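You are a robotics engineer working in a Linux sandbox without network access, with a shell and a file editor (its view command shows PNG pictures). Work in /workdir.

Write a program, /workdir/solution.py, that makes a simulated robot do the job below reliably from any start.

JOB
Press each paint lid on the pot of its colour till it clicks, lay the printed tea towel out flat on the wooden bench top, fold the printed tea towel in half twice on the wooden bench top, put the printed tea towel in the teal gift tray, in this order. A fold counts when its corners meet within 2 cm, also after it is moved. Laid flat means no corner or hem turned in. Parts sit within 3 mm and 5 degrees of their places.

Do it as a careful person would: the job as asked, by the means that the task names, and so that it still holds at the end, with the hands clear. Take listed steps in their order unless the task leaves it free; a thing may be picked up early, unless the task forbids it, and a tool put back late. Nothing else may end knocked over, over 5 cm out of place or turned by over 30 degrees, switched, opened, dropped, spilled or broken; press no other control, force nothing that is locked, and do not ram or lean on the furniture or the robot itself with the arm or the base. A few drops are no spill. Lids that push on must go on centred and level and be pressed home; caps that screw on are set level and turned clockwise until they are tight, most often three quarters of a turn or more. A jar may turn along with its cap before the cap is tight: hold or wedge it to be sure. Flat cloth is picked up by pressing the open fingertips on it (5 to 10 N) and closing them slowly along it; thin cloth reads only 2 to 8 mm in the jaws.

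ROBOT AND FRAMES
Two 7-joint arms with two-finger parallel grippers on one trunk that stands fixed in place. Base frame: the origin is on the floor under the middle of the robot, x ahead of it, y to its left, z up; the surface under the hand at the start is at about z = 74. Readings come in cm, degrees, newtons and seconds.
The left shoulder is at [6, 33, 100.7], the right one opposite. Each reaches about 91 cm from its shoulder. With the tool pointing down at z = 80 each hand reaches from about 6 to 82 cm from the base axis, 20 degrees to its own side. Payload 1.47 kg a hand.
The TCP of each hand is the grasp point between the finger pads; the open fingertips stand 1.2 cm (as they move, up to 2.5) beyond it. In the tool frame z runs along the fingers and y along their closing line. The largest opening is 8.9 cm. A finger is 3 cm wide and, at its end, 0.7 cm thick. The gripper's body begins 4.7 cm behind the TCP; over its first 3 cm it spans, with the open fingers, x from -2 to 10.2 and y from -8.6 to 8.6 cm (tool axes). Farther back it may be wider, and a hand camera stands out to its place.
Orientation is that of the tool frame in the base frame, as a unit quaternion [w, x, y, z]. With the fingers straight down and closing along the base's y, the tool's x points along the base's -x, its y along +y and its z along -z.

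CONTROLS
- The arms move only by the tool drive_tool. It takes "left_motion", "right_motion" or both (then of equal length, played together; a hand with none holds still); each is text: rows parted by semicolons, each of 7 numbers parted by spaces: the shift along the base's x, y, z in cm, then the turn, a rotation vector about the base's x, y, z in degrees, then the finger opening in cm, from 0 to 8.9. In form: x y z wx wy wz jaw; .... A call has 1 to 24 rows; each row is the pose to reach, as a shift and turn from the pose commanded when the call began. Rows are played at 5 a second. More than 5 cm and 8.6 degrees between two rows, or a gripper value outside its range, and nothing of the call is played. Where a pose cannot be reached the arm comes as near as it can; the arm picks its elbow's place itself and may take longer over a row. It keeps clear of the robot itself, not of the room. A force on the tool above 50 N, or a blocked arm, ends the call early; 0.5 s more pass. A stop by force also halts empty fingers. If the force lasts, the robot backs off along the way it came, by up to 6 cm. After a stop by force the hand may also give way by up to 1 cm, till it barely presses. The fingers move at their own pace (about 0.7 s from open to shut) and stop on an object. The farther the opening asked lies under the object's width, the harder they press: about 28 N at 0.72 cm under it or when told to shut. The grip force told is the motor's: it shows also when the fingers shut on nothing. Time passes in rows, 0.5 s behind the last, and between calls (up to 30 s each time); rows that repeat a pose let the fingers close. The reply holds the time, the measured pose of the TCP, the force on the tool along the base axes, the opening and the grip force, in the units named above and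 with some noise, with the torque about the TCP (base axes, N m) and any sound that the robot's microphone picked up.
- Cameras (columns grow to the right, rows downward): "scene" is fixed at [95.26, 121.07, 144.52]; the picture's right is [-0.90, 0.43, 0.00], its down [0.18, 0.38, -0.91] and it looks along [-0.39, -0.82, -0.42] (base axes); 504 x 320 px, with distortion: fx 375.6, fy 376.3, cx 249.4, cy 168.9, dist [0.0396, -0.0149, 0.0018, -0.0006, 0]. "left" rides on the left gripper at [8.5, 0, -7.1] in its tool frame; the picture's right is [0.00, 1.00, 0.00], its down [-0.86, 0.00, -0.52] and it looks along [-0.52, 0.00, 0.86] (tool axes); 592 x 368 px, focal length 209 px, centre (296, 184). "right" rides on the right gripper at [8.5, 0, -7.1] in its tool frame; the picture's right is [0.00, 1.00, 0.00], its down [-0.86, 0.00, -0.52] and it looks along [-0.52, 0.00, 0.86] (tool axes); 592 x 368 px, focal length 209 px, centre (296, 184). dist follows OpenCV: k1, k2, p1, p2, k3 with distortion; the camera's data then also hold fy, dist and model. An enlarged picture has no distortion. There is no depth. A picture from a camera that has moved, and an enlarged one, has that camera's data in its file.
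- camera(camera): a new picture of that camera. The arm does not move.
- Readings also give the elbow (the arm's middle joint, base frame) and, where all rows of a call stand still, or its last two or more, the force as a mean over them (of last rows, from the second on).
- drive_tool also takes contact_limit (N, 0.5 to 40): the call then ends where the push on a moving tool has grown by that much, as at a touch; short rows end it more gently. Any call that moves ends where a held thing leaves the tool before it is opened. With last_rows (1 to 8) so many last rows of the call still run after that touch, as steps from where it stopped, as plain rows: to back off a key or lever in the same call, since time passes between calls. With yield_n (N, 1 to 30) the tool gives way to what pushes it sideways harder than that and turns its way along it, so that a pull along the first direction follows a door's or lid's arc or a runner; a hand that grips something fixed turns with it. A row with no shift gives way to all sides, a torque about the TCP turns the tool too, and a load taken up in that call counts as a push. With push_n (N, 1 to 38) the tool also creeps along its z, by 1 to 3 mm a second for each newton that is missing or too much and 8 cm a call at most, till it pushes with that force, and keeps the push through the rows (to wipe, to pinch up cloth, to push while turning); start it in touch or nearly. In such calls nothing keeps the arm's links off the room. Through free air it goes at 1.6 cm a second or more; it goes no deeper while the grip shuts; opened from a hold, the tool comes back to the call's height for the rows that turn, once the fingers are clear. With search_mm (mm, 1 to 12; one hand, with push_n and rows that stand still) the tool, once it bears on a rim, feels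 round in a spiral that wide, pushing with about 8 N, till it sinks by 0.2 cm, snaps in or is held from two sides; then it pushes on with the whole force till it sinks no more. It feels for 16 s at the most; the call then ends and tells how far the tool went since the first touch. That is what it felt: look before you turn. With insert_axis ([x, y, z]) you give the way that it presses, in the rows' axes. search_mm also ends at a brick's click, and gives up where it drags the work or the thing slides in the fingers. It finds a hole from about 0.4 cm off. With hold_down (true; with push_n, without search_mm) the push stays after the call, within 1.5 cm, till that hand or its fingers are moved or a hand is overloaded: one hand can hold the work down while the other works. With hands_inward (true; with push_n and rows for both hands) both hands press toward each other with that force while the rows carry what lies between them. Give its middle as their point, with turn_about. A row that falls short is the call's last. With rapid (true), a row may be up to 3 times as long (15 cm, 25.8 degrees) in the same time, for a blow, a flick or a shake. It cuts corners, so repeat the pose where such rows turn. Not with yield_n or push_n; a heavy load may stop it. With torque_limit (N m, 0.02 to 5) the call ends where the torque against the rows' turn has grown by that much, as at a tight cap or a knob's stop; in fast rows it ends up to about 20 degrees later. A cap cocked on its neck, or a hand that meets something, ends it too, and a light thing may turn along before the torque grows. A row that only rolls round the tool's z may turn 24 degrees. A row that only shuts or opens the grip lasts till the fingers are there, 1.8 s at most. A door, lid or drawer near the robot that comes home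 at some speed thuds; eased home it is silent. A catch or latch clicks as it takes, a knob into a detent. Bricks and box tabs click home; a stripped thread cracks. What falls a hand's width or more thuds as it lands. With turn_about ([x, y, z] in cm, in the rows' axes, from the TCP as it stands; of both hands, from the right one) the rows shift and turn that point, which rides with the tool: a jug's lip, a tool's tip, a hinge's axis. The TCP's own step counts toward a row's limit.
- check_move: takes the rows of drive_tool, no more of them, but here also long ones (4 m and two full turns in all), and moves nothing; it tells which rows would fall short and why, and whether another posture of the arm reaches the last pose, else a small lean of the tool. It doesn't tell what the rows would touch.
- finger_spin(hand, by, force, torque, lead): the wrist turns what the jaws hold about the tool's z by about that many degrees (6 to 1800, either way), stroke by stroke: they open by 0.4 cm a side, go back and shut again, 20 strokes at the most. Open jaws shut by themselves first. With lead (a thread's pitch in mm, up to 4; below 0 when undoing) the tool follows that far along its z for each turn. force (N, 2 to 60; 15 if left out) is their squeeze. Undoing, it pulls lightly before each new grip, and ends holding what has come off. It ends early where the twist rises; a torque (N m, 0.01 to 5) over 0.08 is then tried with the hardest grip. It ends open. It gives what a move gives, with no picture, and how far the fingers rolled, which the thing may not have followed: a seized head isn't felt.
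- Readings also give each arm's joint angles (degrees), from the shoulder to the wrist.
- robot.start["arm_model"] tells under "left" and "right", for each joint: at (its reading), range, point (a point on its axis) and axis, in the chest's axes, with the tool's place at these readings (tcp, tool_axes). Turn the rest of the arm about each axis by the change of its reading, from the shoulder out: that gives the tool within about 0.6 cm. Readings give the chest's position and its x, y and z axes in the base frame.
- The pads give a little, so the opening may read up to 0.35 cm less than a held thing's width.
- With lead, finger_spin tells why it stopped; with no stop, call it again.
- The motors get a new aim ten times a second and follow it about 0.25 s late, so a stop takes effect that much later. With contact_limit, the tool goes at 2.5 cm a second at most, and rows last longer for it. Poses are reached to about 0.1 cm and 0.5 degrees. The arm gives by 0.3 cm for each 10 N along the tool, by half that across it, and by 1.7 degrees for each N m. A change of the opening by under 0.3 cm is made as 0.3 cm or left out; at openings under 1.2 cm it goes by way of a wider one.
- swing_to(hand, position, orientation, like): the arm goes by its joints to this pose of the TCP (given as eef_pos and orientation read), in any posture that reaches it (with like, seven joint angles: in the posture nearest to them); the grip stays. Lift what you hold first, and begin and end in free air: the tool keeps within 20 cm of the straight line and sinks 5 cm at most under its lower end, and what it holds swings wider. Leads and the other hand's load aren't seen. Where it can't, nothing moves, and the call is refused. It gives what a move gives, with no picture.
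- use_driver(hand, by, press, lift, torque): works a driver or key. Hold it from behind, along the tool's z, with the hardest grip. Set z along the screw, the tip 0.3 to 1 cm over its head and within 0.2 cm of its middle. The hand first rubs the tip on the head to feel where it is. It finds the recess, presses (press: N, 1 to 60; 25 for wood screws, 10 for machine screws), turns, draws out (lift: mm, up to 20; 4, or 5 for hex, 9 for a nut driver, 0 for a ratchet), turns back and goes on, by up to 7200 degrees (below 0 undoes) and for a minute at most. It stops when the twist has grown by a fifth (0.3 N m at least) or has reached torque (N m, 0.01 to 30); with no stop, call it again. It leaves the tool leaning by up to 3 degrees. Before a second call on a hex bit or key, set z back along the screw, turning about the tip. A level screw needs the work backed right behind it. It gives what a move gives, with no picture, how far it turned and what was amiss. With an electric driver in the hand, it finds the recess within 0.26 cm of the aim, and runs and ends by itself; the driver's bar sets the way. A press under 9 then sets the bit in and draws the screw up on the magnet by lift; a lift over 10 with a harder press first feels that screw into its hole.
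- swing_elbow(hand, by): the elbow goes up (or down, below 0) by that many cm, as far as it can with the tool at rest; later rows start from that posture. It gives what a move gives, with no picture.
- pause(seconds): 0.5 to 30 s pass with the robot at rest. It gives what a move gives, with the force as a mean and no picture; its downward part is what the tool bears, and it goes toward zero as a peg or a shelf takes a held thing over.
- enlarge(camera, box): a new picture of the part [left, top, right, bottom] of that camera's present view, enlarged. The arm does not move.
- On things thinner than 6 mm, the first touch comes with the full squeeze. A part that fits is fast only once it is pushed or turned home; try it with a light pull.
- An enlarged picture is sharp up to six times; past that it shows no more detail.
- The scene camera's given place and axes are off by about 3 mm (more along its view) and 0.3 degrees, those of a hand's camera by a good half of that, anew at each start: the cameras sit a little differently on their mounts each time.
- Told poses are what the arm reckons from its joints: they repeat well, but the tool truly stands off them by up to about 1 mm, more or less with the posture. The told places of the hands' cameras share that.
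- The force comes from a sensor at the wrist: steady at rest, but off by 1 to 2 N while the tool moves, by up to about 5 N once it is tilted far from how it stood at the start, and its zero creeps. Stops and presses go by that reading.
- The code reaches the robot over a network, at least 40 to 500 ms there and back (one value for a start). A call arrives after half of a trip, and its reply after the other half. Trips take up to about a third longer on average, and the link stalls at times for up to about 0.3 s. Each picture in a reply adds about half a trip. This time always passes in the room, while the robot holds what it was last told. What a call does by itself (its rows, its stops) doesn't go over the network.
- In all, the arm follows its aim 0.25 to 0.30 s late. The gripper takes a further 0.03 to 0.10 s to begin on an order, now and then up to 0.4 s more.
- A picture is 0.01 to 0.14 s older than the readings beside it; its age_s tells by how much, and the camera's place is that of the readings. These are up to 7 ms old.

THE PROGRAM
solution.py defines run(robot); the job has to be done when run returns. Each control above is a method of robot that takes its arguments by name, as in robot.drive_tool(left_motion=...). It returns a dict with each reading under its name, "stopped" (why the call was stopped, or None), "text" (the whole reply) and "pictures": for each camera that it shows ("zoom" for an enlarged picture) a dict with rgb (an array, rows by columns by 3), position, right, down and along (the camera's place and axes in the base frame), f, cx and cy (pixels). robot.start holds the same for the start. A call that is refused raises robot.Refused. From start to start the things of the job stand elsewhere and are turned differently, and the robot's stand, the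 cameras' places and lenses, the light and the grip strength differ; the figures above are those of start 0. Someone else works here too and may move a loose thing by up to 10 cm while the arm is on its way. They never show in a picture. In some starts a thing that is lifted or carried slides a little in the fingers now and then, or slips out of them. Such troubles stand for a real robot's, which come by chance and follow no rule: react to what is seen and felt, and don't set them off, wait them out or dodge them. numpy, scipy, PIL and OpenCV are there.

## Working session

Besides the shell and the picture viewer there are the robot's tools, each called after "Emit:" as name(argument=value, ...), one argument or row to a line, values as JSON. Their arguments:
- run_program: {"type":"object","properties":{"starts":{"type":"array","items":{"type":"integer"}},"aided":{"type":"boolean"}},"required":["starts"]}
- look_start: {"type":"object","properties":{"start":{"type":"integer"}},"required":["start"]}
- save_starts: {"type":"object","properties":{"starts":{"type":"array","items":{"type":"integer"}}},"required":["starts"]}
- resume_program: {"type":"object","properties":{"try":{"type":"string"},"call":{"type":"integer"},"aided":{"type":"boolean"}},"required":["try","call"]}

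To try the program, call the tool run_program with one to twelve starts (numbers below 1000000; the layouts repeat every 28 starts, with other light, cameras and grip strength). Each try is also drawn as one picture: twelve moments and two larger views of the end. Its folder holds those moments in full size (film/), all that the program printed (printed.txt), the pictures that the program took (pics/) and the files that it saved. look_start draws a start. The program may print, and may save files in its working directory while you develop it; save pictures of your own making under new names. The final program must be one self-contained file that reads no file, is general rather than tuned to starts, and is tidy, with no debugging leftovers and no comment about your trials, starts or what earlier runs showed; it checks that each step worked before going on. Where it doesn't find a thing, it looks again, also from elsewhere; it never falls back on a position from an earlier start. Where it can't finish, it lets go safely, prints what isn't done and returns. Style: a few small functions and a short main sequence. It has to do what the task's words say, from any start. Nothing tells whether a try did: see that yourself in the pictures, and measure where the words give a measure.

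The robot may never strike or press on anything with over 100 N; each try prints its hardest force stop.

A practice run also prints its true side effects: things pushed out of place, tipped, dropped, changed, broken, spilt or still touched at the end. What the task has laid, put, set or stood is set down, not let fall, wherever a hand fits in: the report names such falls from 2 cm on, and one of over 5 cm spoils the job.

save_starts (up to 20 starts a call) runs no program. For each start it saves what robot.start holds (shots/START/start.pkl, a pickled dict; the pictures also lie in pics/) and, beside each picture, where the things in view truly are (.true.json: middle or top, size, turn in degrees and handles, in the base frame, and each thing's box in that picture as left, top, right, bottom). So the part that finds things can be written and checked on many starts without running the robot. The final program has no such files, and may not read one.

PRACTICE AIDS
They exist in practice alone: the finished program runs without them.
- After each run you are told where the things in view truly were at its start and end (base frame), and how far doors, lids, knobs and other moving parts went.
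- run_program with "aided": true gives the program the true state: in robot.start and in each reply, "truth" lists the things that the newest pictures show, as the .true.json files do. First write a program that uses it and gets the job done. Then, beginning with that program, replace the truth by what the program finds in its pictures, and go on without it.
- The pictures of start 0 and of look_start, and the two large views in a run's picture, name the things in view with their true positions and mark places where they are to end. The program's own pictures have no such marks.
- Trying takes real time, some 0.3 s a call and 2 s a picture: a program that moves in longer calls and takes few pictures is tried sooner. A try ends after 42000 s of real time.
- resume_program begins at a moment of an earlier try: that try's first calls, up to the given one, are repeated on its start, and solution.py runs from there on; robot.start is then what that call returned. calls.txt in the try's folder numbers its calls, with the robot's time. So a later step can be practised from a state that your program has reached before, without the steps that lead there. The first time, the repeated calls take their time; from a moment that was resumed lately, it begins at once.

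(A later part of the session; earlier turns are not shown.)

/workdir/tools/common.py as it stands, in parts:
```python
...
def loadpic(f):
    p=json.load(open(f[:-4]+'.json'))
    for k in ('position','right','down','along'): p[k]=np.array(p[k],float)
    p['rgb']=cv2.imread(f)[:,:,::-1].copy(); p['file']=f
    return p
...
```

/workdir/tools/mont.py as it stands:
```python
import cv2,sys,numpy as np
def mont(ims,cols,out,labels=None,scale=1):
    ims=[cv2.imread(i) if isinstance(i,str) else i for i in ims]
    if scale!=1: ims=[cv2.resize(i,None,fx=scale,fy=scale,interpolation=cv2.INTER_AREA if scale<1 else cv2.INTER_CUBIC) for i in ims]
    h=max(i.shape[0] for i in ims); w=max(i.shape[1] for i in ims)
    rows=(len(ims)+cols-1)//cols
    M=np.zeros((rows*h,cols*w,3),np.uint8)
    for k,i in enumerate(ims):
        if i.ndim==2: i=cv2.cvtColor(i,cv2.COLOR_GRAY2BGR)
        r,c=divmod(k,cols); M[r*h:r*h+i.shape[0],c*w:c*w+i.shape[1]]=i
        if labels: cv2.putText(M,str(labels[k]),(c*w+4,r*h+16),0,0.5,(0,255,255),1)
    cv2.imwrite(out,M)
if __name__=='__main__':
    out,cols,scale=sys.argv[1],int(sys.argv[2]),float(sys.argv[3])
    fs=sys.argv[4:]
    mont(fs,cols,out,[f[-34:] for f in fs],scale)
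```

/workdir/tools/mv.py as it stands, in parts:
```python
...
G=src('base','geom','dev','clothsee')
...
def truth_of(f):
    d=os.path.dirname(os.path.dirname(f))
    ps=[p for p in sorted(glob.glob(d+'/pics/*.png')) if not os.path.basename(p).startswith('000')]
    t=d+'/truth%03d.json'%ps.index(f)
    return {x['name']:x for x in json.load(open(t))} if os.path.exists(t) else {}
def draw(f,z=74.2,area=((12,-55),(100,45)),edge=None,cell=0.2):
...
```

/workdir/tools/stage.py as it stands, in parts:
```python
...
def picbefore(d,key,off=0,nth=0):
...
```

View /workdir/tmp/a.png

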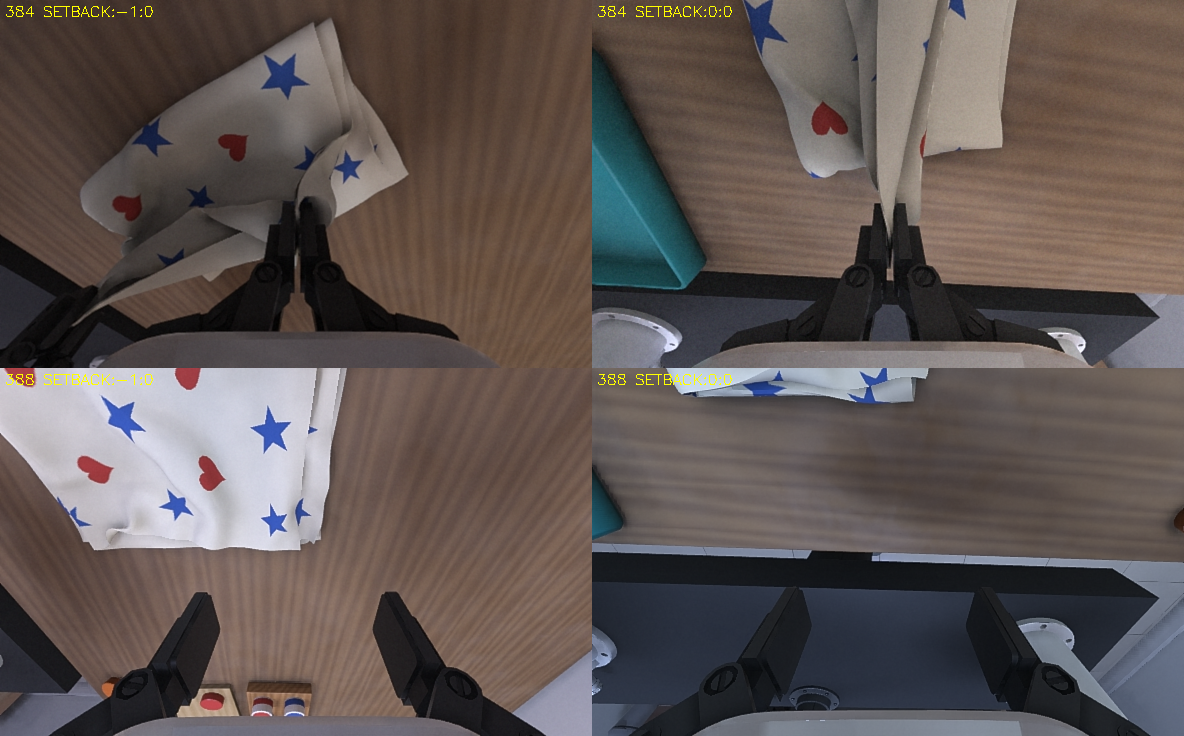

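```bash
cd /workdir && cat tools/mv.py tools/stage.py tools/common.py; ls runs/038_start384/pics | tail -5
```

```text
# mv.py RUN start:KEY[:off[:nth]],... cols scale [z] [x0 y0 x1 y1]: plan views with masks, corners, truth
import sys; sys.path.insert(0,'/workdir/tools')
from stage import *
G=src('base','geom','dev','clothsee')
def edge_of(d):
    for l in open(d+'/log.txt'):
        if l.startswith('BENCH'): return float(l.split()[3])
    return 22.3
def truth_of(f):
    d=os.path.dirname(os.path.dirname(f))
    ps=[p for p in sorted(glob.glob(d+'/pics/*.png')) if not os.path.basename(p).startswith('000')]
    t=d+'/truth%03d.json'%ps.index(f)
    return {x['name']:x for x in json.load(open(t))} if os.path.exists(t) else {}
def draw(f,z=74.2,area=((12,-55),(100,45)),edge=None,cell=0.2):
    d=os.path.dirname(os.path.dirname(f))
    pic=loadpic(f); S=G['Scene'](pic,z,((max(area[0][0],edge or edge_of(d)),area[0][1]),area[1]),cell)
    im=np.uint8(S.rgb[:,:,::-1]).copy()
    P=lambda xy:tuple(int(round(v)) for v in ((np.array(xy[:2])-S.low)/S.cell)[::-1])
    cs,_=cv2.findContours(np.uint8(S.cloth),cv2.RETR_LIST,cv2.CHAIN_APPROX_NONE); cv2.drawContours(im,cs,-1,(0,255,0),1)
    try:
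        for c in S.corners(1):
            col=(0,0,255) if c.flaw<.25 else (0,160,255)
            cv2.line(im,P(c.xy),P(c.xy+c.long*6),col,1); cv2.line(im,P(c.xy),P(c.xy+c.short*3),col,1)
    except Exception as e: print(e)
    for c in truth_of(f).get('printed tea towel',{}).get('own_corners',[]): cv2.circle(im,P(c),3,(255,0,255),1)
    return im[::-1,::-1].copy()
if __name__=='__main__':
    run,keys,cols,scale=sys.argv[1:5]
    z=float(sys.argv[5]) if len(sys.argv)>5 else 74.2
    area=((12,-55),(100,45)) if len(sys.argv)<7 else np.array(list(map(float,sys.argv[6:10]))).reshape(2,2)
    ims=[];lab=[]
    for k in keys.split(','):
        a=k.split(':'); d=f'/workdir/runs/{run}_start{a[0]}' if run!='-' else glob.glob(f'/workdir/runs/{a[0]}_*')[0]
        f=picbefore(d,a[1],*map(int,a[2:]))
        if f: ims.append(draw(f,z,area)); lab.append(k)
    mont(ims,int(cols),'/workdir/tmp/a.png',lab,float(scale))
# stage.py RUN KEY cols scale [offset] [nth] : montage of the picture taken just before the log line starting with KEY
import sys,re; sys.path.insert(0,'/workdir/tools')
from common import *
def picbefore(d,key,off=0,nth=0):
    k=None;ks=[]
    for l in open(d+'/log.txt'):
        m=re.search(r'PIC (\d+)',l)
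        if m: k=int(m.group(1))
        if l.startswith(key): ks.append(k)
    if len(ks)<=nth or not ks: return None
    ps=[p for p in sorted(glob.glob(d+'/pics/*.png')) if not os.path.basename(p).startswith('000')]
    return ps[ks[nth]+off]
if __name__=='__main__':
    run,key,cols,scale=sys.argv[1],sys.argv[2],int(sys.argv[3]),float(sys.argv[4])
    off=int(sys.argv[5]) if len(sys.argv)>5 else 0
    nth=int(sys.argv[6]) if len(sys.argv)>6 else 0
    fs=[];lab=[]
    for d in sorted(glob.glob(f'/workdir/runs/{run}_start*'),key=lambda d:int(d.split('start')[-1])):
        f=picbefore(d,key,off,nth)
        if f: fs.append(f); lab.append(d.split('start')[-1]+' '+os.path.basename(f))
    mont(fs,cols,'/workdir/tmp/a.png',lab,scale)
import sys,json,glob,os,pickle,cv2,numpy as np
sys.path.insert(0,'/workdir/tools')
from mont import mont
def loadpic(f):
    p=json.load(open(f[:-4]+'.json'))
    for k in ('position','right','down','along'): p[k]=np.array(p[k],float)
    p['rgb']=cv2.imread(f)[:,:,::-1].copy(); p['file']=f
    return p
def runpics(r):
    return [loadpic(f) for f in sorted(glob.glob(f'/workdir/runs/{r}/pics/*.png')) if not os.path.basename(f).startswith('000')]
def start(s): return pickle.load(open(f'/workdir/shots/{s}/start.pkl','rb'))
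def truth(s): return {t['name']:t for t in json.load(open(f'/workdir/shots/{s%28}/pics/000_scene.true.json'))['things']}
def src(*names):
    g={}
    exec(''.join(open(f'/workdir/src/{n}.py').read() for n in names),g)
    return g
174_zoom.png
177_left.json
177_left.png
178_right.json
178_right.png
```

```bash
cd /workdir && cat > tmp/v1.py <<'E'
import sys; sys.path.insert(0,'/workdir/tools')
from mv import *
ims=[]
for d,key,off,nth,z,area,cell in [('384','SETBACK',-1,0,75.1,((54,-20),(72,-3)),.1),('384','SETBACK',0,0,75.1,((30,-22),(48,-4)),.1),('388','FOLDED',0,1,74.5,((22,-36),(98,52)),.2)]:
    f=picbefore(f'/workdir/runs/038_start{d}',key,off,nth); pic=loadpic(f)
    print(G['wood_colour'](pic))
    S=G['Scene'](pic,z,area,cell,0.01); r,g,b=G['shades'](S.rgb)
    print(S.area(),S.wood.mean(),np.percentile(b,[5,25,50,75,95]).round(2),np.percentile(r-b,[5,25,50,75,95]).round(2))
    ims.append(cv2.resize(draw(f,z,area,cell=cell),(440,440)))
    ims.append(cv2.resize(cv2.imread(f),(440,440)))
mont(ims,4,'/workdir/tmp/a.png',['']*6,1)
E
python tmp/v1.py
```

```text
(np.float32(0.43161893), np.float32(4.163737))
28.130000000000006 0.7462418300653595 [3.02 4.14 4.21 4.27 4.9 ] [0.08 0.36 0.42 0.44 0.47]
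(np.float32(0.35076165), np.float32(4.423768))
0.0 0.6783333333333333 [4.23 4.39 4.61 4.74 5.  ] [0.12 0.16 0.32 0.37 0.41]
(np.float32(0.41433668), np.float32(4.4040027))
883.9600000000002 0.0002930622009569378 [1.61 1.61 1.61 4.61 5.33] [-1.17  0.    0.    0.07  0.18]
```

View /workdir/tmp/a.png

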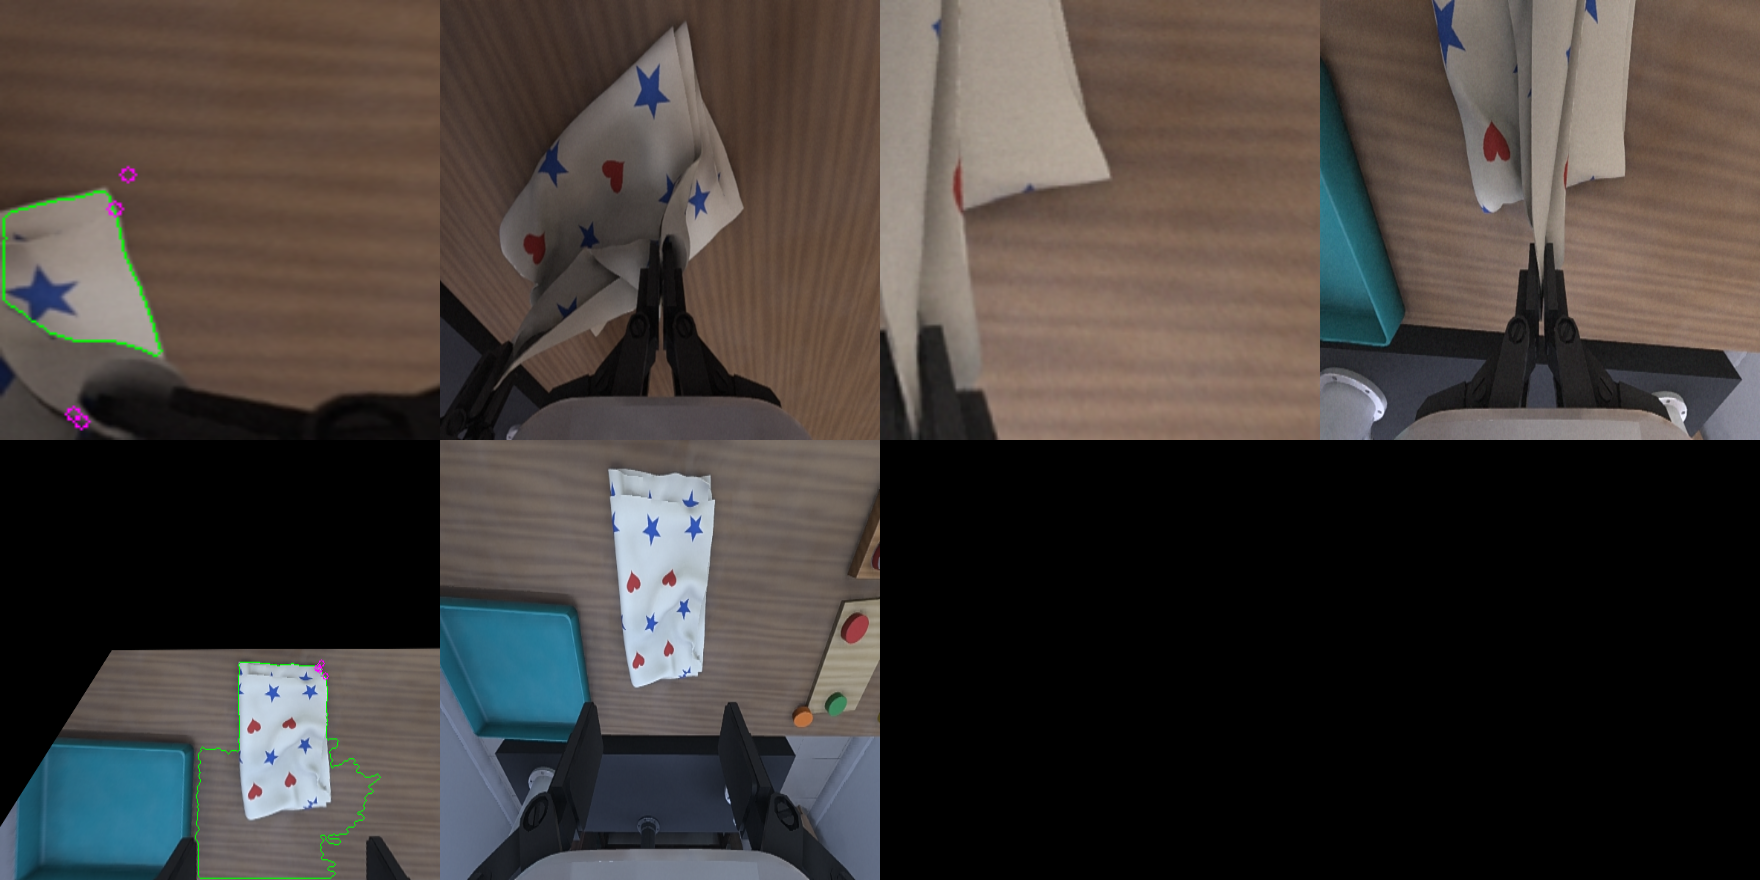

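```bash
cd /workdir && python - <<'E'
import json
t=json.load(open('runs/038_start388/truth052.json'))
for x in t: print(x)
E
ls shots | wc -l; ls shots/0/pics; ls runs/038_start388/pics/*.png | wc -l
```

```text
{'name': 'red paint lid', 'centre': [43.4, -45.1, 75.5], 'size': [4.1, 4.1, 1.2], 'yaw': -151.0, 'tilt': 0, 'foot_top_z': [74.9, 76.1]}
{'name': 'green paint lid', 'centre': [30.4, -48.8, 75.5], 'size': [4.1, 4.1, 1.2], 'yaw': 130.0, 'tilt': 0, 'foot_top_z': [74.9, 76.1]}
{'name': 'blue paint lid', 'centre': [49.6, -63.5, 74.6], 'size': [4.1, 4.1, 1.2], 'yaw': -60.0, 'tilt': 0, 'foot_top_z': [74.0, 75.2]}
{'name': 'orange paint lid', 'centre': [27.2, -42.2, 75.1], 'size': [4.1, 4.1, 1.2], 'yaw': -1.0, 'tilt': 15, 'foot_top_z': [73.8, 76.4]}
{'name': 'printed tea towel', 'centre': [47.0, -4.9, 74.6], 'corners': [[34.5, 2.4, 75.5], [35.0, -13.5, 74.1], [59.5, -12.4, 74.1], [59.7, 3.9, 75.4]], 'top_z': 76.9, 'own_corners': [[59.5, -12.4, 74.1], [57.4, -13.2, 75.1], [58.5, -11.9, 75.9], [58.7, -11.7, 74.3]], 'lies_open': 0.25}
{'name': 'wooden bench top', 'top': [62.3, -12.8, 74.0], 'size': [118.0, 80.0], 'yaw': 90.0}
{'name': 'towel tray', 'top': [35.1, 28.4, 74.4], 'size': [29.2, 21.7], 'yaw': -92.0}
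{'name': 'teal gift tray', 'centre': [35.1, 28.4, 75.7], 'size': [30.0, 22.5, 3.5], 'yaw': -92.0, 'tilt': 0, 'foot_top_z': [74.0, 77.5]}
28
000_left.json
000_left.png
000_left.true.json
000_right.json
000_right.png
000_right.true.json
000_scene.json
000_scene.png
000_scene.true.json
58
```

```bash
cd /workdir && cat > tmp/v2.py <<'E'
import sys; sys.path.insert(0,'/workdir/tools')
from mv import *
from scipy import ndimage as ndi
def regions(f,cell=0.3):
    T=truth_of(f); tw=T.get('printed tea towel')
    if not tw or tw['top_z']>78 or 'wooden bench top' not in T or 'corners' not in tw: return
    pic=loadpic(f); bx,by,_=T['wooden bench top']['top']
    P=G['Plan'](pic,74.2,(bx-39,by-24),(bx+38,by+22),cell)
    m=np.zeros(P.seen.shape,np.uint8); c=np.array(tw['corners'])[:,:2]
    cv2.fillPoly(m,[np.int32((c-P.low)/cell)[:,::-1].copy()],1)
    r,g,b=G['shades'](P.rgb); ok=P.seen&(r>4.0)
    return pic,P,ok&(ndi.distance_transform_edt(m)*cell>1.5),ok&(ndi.distance_transform_edt(1-m)*cell>4)
if __name__=='__main__':
  for d in sorted(glob.glob('/workdir/runs/038_start*')):
    for cam in ('left','right'):
        rows=[]
        for f in sorted(glob.glob(d+f'/pics/*_{cam}.png'))[1:]:
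            R=regions(f)
            if not R: continue
            pic,P,cl,wd=R
            if cl.sum()<300 or wd.sum()<300: continue
            r,g,b=G['shades'](P.rgb); w,bl=G['wood_colour'](pic)
            rows.append([np.median((r-b)[wd]),np.median((r-g)[wd]),np.median(b[wd]),np.median((r-b)[cl]),np.median((r-g)[cl]),np.median(b[cl])-np.median(b[wd]),w-np.median((r-b)[wd]),bl-np.median(b[wd])])
        a=np.array(rows)
        print(d[-3:],cam[0],len(a),' | '.join('%5.2f %5.2f %5.2f'%tuple(np.percentile(a[:,i],[0,50,100])) for i in range(8)))
E
echo "wood r-b | wood r-g | wood b | cloth r-b | cloth r-g | db | est err warmth | est err blue"; python tmp/v2.py
```

```text
wood r-b | wood r-g | wood b | cloth r-b | cloth r-g | db | est err warmth | est err blue
365 l 12  0.09  0.42  0.45 |  0.07  0.25  0.25 |  4.35  4.43  4.48 |  0.08  0.09  0.15 |  0.05  0.06  0.10 |  0.62  0.87  0.95 | -0.06 -0.02  0.32 | -0.14 -0.02  0.03
365 r 11  0.34  0.35  0.38 |  0.21  0.21  0.22 |  4.34  4.45  4.51 |  0.02  0.03  0.12 |  0.02  0.03  0.08 |  0.63  0.91  0.95 | -0.02 -0.00  0.01 | -0.03  0.00  0.01
368 l 13  0.34  0.37  0.40 |  0.21  0.22  0.22 |  4.34  4.45  4.52 |  0.02  0.04  0.11 |  0.01  0.03  0.07 |  0.59  0.83  0.92 | -0.05 -0.02 -0.00 | -0.11 -0.03  0.05
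368 r 13  0.40  0.43  0.46 |  0.24  0.25  0.25 |  4.36  4.44  4.56 |  0.07  0.09  0.19 |  0.04  0.06  0.10 |  0.62  0.81  0.98 | -0.04 -0.00  0.02 | -0.06 -0.01  0.02
371 l 7  0.35  0.39  0.40 |  0.22  0.23  0.23 |  4.52  4.64  4.70 |  0.00  0.02  0.08 |  0.00  0.01  0.06 |  0.84  0.87  0.91 | -0.05 -0.03 -0.00 | -0.05 -0.02  0.03
371 r 7  0.37  0.40  0.44 |  0.24  0.25  0.26 |  4.35  4.43  4.51 |  0.09  0.09  0.11 |  0.06  0.07  0.08 |  0.83  0.89  0.98 | -0.01 -0.00  0.03 | -0.04  0.00  0.02
377 l 14  0.12  0.39  0.44 |  0.09  0.23  0.24 |  4.41  4.57  4.68 |  0.01  0.05  0.15 |  0.00  0.03  0.08 |  0.57  0.85  0.97 | -0.06 -0.00  0.26 | -0.07 -0.04  0.02
377 r 14  0.35  0.39  0.44 |  0.22  0.23  0.24 |  4.34  4.42  4.50 |  0.04  0.05  0.16 |  0.03  0.03  0.09 |  0.59  0.93  1.01 | -0.02 -0.01  0.05 | -0.12 -0.01  0.05
384 l 9 -0.10  0.42  0.43 | -0.02  0.24  0.25 |  4.06  4.20  4.42 |  0.06  0.06  0.15 |  0.04  0.04  0.10 |  0.66  0.86  0.93 | -0.06 -0.01  0.48 | -0.10 -0.02  0.02
384 r 9  0.30  0.34  0.39 |  0.18  0.19  0.20 |  4.31  4.47  4.62 |  0.01  0.02  0.09 |  0.00  0.00  0.05 |  0.54  0.97  1.02 | -0.02 -0.00  0.05 | -0.09  0.00  0.03
388 l 11  0.24  0.29  0.31 |  0.18  0.20  0.20 |  4.40  4.50  4.62 | -0.05 -0.03  0.03 |  0.00  0.01  0.05 |  0.63  0.84  0.93 | -0.05 -0.01  0.01 | -0.10 -0.03  0.00
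388 r 10  0.12  0.16  0.20 |  0.09  0.10  0.11 |  4.39  4.57  4.60 | -0.15 -0.14 -0.09 | -0.08 -0.07 -0.04 |  0.60  0.84  0.99 |  0.03  0.06  0.27 | -0.21 -0.09  0.18
389 l 10  0.38  0.45  0.47 |  0.24  0.26  0.27 |  4.38  4.49  4.65 |  0.02  0.09  0.16 |  0.00  0.07  0.11 |  0.66  0.85  0.99 | -0.08 -0.03  0.02 | -0.11 -0.02  0.03
389 r 9  0.37  0.42  0.47 |  0.24  0.25  0.26 |  4.36  4.41  4.53 |  0.09  0.09  0.19 |  0.06  0.07  0.12 |  0.58  0.89  1.00 | -0.02 -0.00  0.03 | -0.05 -0.01  0.02
391 l 14 -0.05  0.35  0.37 | -0.01  0.21  0.21 |  4.39  4.50  4.61 |  0.01  0.02  0.07 |  0.01  0.02  0.05 |  0.48  0.81  0.91 | -0.05 -0.01  0.39 | -0.09 -0.02  0.01
391 r 14  0.33  0.38  0.42 |  0.20  0.22  0.23 |  4.30  4.46  4.59 |  0.05  0.06  0.13 |  0.02  0.04  0.07 |  0.52  0.82  0.98 | -0.02 -0.00  0.03 | -0.02 -0.00  0.05
393 l 19  0.42  0.45  0.46 |  0.25  0.26  0.26 |  4.44  4.53  4.67 |  0.03  0.09  0.20 |  0.01  0.05  0.12 |  0.48  0.82  1.00 | -0.06 -0.01 -0.00 | -0.04 -0.01  0.05
393 r 17  0.36  0.38  0.41 |  0.22  0.23  0.24 |  4.39  4.46  4.62 |  0.03  0.05  0.15 |  0.02  0.04  0.10 |  0.58  0.81  0.98 | -0.02 -0.00  0.01 | -0.02  0.00  0.10
396 l 12  0.24  0.26  0.28 |  0.13  0.14  0.14 |  4.56  4.65  4.76 | -0.09 -0.06  0.03 | -0.06 -0.04  0.00 |  0.47  0.79  0.90 | -0.02 -0.00  0.01 | -0.08 -0.03 -0.00
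396 r 12  0.36  0.39  0.43 |  0.22  0.23  0.23 |  4.29  4.44  4.52 |  0.03  0.06  0.17 |  0.02  0.03  0.09 |  0.50  0.79  1.00 | -0.02  0.00  0.01 | -0.04 -0.01  0.02
399 l 13  0.39  0.42  0.43 |  0.21  0.22  0.22 |  4.36  4.45  4.49 |  0.04  0.06  0.13 |  0.02  0.03  0.06 |  0.58  0.82  0.89 | -0.06 -0.03  0.00 | -0.12 -0.02  0.00
399 r 13  0.35  0.38  0.42 |  0.21  0.22  0.23 |  4.57  4.63  4.76 | -0.00  0.05  0.14 |  0.00  0.02  0.08 |  0.56  0.80  0.96 | -0.02 -0.00  0.02 | -0.09 -0.01  0.03
405 l 11  0.40  0.43  0.44 |  0.25  0.25  0.26 |  4.34  4.48  4.56 |  0.08  0.09  0.17 |  0.06  0.06  0.11 |  0.63  0.89  0.92 | -0.06 -0.03 -0.01 | -0.08 -0.02 -0.00
405 r 11  0.30  0.34  0.38 |  0.20  0.21  0.22 |  4.46  4.58  4.65 |  0.00  0.02  0.05 |  0.00  0.03  0.05 |  0.67  0.90  1.01 | -0.02 -0.00  0.05 | -0.08 -0.02  0.02
```

```bash
cd /workdir && ls && wc -l src/*.py
```

```text
pics
runs
shots
solution.py
src
src_012
src_013
src_019
src_021
src_022
src_025
src_027
src_028
src_029
src_030
src_034
src_037
src_038
start0
tmp
tools
   196 src/base.py
   573 src/cloth.py
   130 src/clothsee.py
    61 src/dev.py
    31 src/devcloth.py
    89 src/dry.py
    17 src/e1.py
    57 src/e10.py
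   115 src/e11.py
   114 src/e12.py
   119 src/e13.py
   152 src/e14.py
   121 src/e15.py
    10 src/e16.py
    19 src/e17.py
    35 src/e18.py
     9 src/e19.py
    18 src/e2.py
   114 src/e20.py
    12 src/e21.py
   132 src/e3.py
   167 src/e4.py
   107 src/e5.py
    22 src/e6.py
    26 src/e7.py
   289 src/e8.py
    24 src/e9.py
    58 src/geom.py
   163 src/lids.py
    92 src/lidsee.py
  3072 total
```

```bash
cd /workdir && cat src/clothsee.py
```

```text
LONG, SHORT = 48.0, 35.0
STARS = np.array([(2.67 + 10.67 * i, 3.5 + 7 * j) for i in range(2) for j in range(2)])
HEARTS = np.array([(8, 7), (8, 14), (18.67, 7)])
TRAY_SIZE, TRAY_HEIGHT = vec(22.5, 30), 3.5
BENCH_AREA = (10, -70), (105, 75)
Corner = collections.namedtuple("Corner", "xy long short flaw")


def largest(mask, weight=None):
    """The connected part of the mask that holds the most weight."""
    parts, count = ndi.label(mask)
    totals = ndi.sum(mask if weight is None else weight, parts, range(1, count + 1))
    return parts == 1 + np.argmax(totals) if count and max(totals) > 0 else mask & False


def flooded(rgb, inside, outside):
    """The inside, grown up to the sharpest edges that part it from the outside."""
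    return cv2.watershed(np.uint8(rgb), np.int32(np.where(inside, 2, outside))) == 2


def shades(rgb):
    return np.moveaxis(np.log(cv2.GaussianBlur(np.float32(rgb), (0, 0), 0.8) + 5), -1, 0)


def wood_colour(pic):
    """Warmth (red over blue) and blue of the bench top, which is the warmest large thing in the picture."""
    r, g, b = shades(pic["rgb"])
    brown = (r > 4.3) & (abs(r - b - 0.42) < 0.22) & (abs(r - g - 0.24) < 0.12)
    if not brown.any():
        raise Setback("the bench is not to be seen")
    wood = brown & (r - b > np.percentile((r - b)[brown], 90) - 0.12)
    return np.median((r - b)[wood]), np.median(b[wood])


class Scene(Plan):
    """Wood, tray and towel as one picture shows them on the level z; plain is the weight of cloth that shows no print."""

    def __init__(self, pic, z=TOP, area=BENCH_AREA, cell=0.2, plain=0.0):
        super().__init__(pic, z, *area, cell)
        r, g, b = shades(self.rgb)
        warmth, blue = wood_colour(pic)
        self.clear = self.seen & (np.maximum(r, b) > 4.3)
        self.wood = self.clear & (r - b > warmth - 0.15) & (r - g < 0.45)
        self.teal = self.seen & (g - r > 0.35) & (b - g < 0.3)
        stars = self.clear & (b - g > 0.2) & (b - r > 0.3) & (g - r < 1.3 * (b - g))
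        hearts = self.clear & (r - g > 0.4) & (r - g > 2.8 * (g - b))
        blue = np.median(b[self.wood]) if self.wood.mean() > 0.1 else blue
        paleness = np.where(self.clear & (r - b < warmth - 0.1) & (g - r < 0.2), (warmth - r + b).clip(max=0.4) + b - blue, 0)
        pale, marks = paleness > 0.8, stars | hearts
        sure = ndi.binary_closing(pale | marks, iterations=2)
        cloth = ndi.binary_opening(sure | flooded(self.rgb, sure, paleness < 0.25) & (paleness > 0.45), iterations=2)
        self.printed = pale & ndi.maximum_filter(marks, int(5 / cell))
        self.cloth = ndi.binary_fill_holes(largest(cloth, self.printed + plain * pale))
        self.stars, self.hearts = self.middles(self.clear & (b - g > 0.12) & (b - r > 0.18)), self.middles(hearts)

    def middles(self, marks):
        _, _, stats, middles = cv2.connectedComponentsWithStats(np.uint8(marks & self.cloth))
        return self.low + self.cell * middles[1:, ::-1][stats[1:, -1] * self.cell ** 2 > 1.3]

    def area(self):
        return self.cloth.sum() * self.cell ** 2

    def points(self):
        if self.area() < 4:
            raise Setback("the towel is not to be seen")
        return self.xy[self.cloth]

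    def farthest(self, direction):
        return self.points()[np.argmax(self.points() @ direction)]

    def axis(self, near):
        """The way of the outline's sides that is nearest to this one."""
        return toward(nearest_turn(cv2.minAreaRect(np.float32(self.points()))[2], heading(near), 90))

    def at(self, mask, xy):
        return ndi.map_coordinates(mask, ((np.atleast_2d(xy) - self.low) / self.cell).T, order=0)

    def cover(self, xy, radius):
        return (self.cloth | self.printed)[norm(self.xy - xy) < radius].mean()

    def corner(self, u, v, near=None):
        """The corner of the outline between the sides that face u and v."""
        points = self.points()
        points = points[norm(points - (self.farthest(u + v) if near is None else near)) < 3.5]
        return u * np.percentile(points @ u, 98) + v * np.percentile(points @ v, 98)

    def ends(self, across, side=-1):
        """The left and right end of the side that runs this way and faces to its left (-1) or right (1)."""
        return np.array([self.corner(side * right_of(across), SIDE[h] * across) for h in HANDS])

    def frames(self):
        """For each star, taken as a corner star, the corner that the print implies and the ways of its long and short edge."""
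        for star, heart, turn in itertools.product(self.stars, self.hearts, (1, -1)):
            if 5.2 < norm(heart - star) < 7.4:
                angle = heading(heart - star) - turn * heading(HEARTS[0] - STARS[0])
                axes = np.array([toward(angle), toward(angle + 90 * turn)])
                pairs = [(due, min(seen - star, key=lambda mark: norm(mark - due)))
                         for marks, seen in ((STARS[1:], self.stars), (HEARTS, self.hearts)) for due in (marks - STARS[0]) @ axes]
                angle += np.mean([nearest_turn(heading(mark) - heading(due), 0) for due, mark in pairs if norm(mark - due) < 1.7])
                axes = np.array([toward(angle), toward(angle + 90 * turn)])
                yield star - STARS[0] @ axes, axes

    def flaw(self, xy, axes):
        """How much the outline differs from a square corner here; the tip weighs most."""
        spots = np.mgrid[-3:5:0.25, -3:5:0.25].reshape(2, -1).T
        depth, places = spots.min(1), xy + spots @ axes
        wrong = np.where(depth > 0, ~self.at(self.cloth, places), self.at(self.cloth | ~self.seen, places))
        return np.sum(wrong * (abs(depth) > 0.6) / (1 + norm(spots) / 2)) / 16

    def corners(self, limit=0.25):
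        """The towel's own corners that lie open on the bench."""
        found = []
        for c in sorted((Corner(xy, *axes, self.flaw(xy, axes)) for xy, axes in self.frames()), key=lambda c: c.flaw):
            if c.flaw < limit and all(norm(c.xy - f.xy) > 6 for f in found):
                found.append(c._replace(xy=self.corner(-c.long, -c.short, c.xy)))
        return found

    def tips(self):
        """The four ends of the outline's diagonals, in order round it."""
        return np.array([self.farthest(toward(heading(self.axis((1, 0))) + a)) for a in (45, 135, 225, 315)])

    def lies_flat(self):
        """Whether the whole print shows, with full sides and a margin beyond each corner star."""
        if len(self.stars) < 25 or self.area() < LONG * SHORT:
            return False
        sides = list(zip(self.tips(), np.roll(self.tips(), -1, 0), (LONG, SHORT, LONG, SHORT)))
        gaps = ndi.distance_transform_edt(~self.cloth) * self.cell
        return all(norm(a - b) > full - 2 and self.at(gaps, np.linspace(a, b)).max() < 1.6 and norm(self.stars - a).min() > 2.8 for a, b, full in sides)
```

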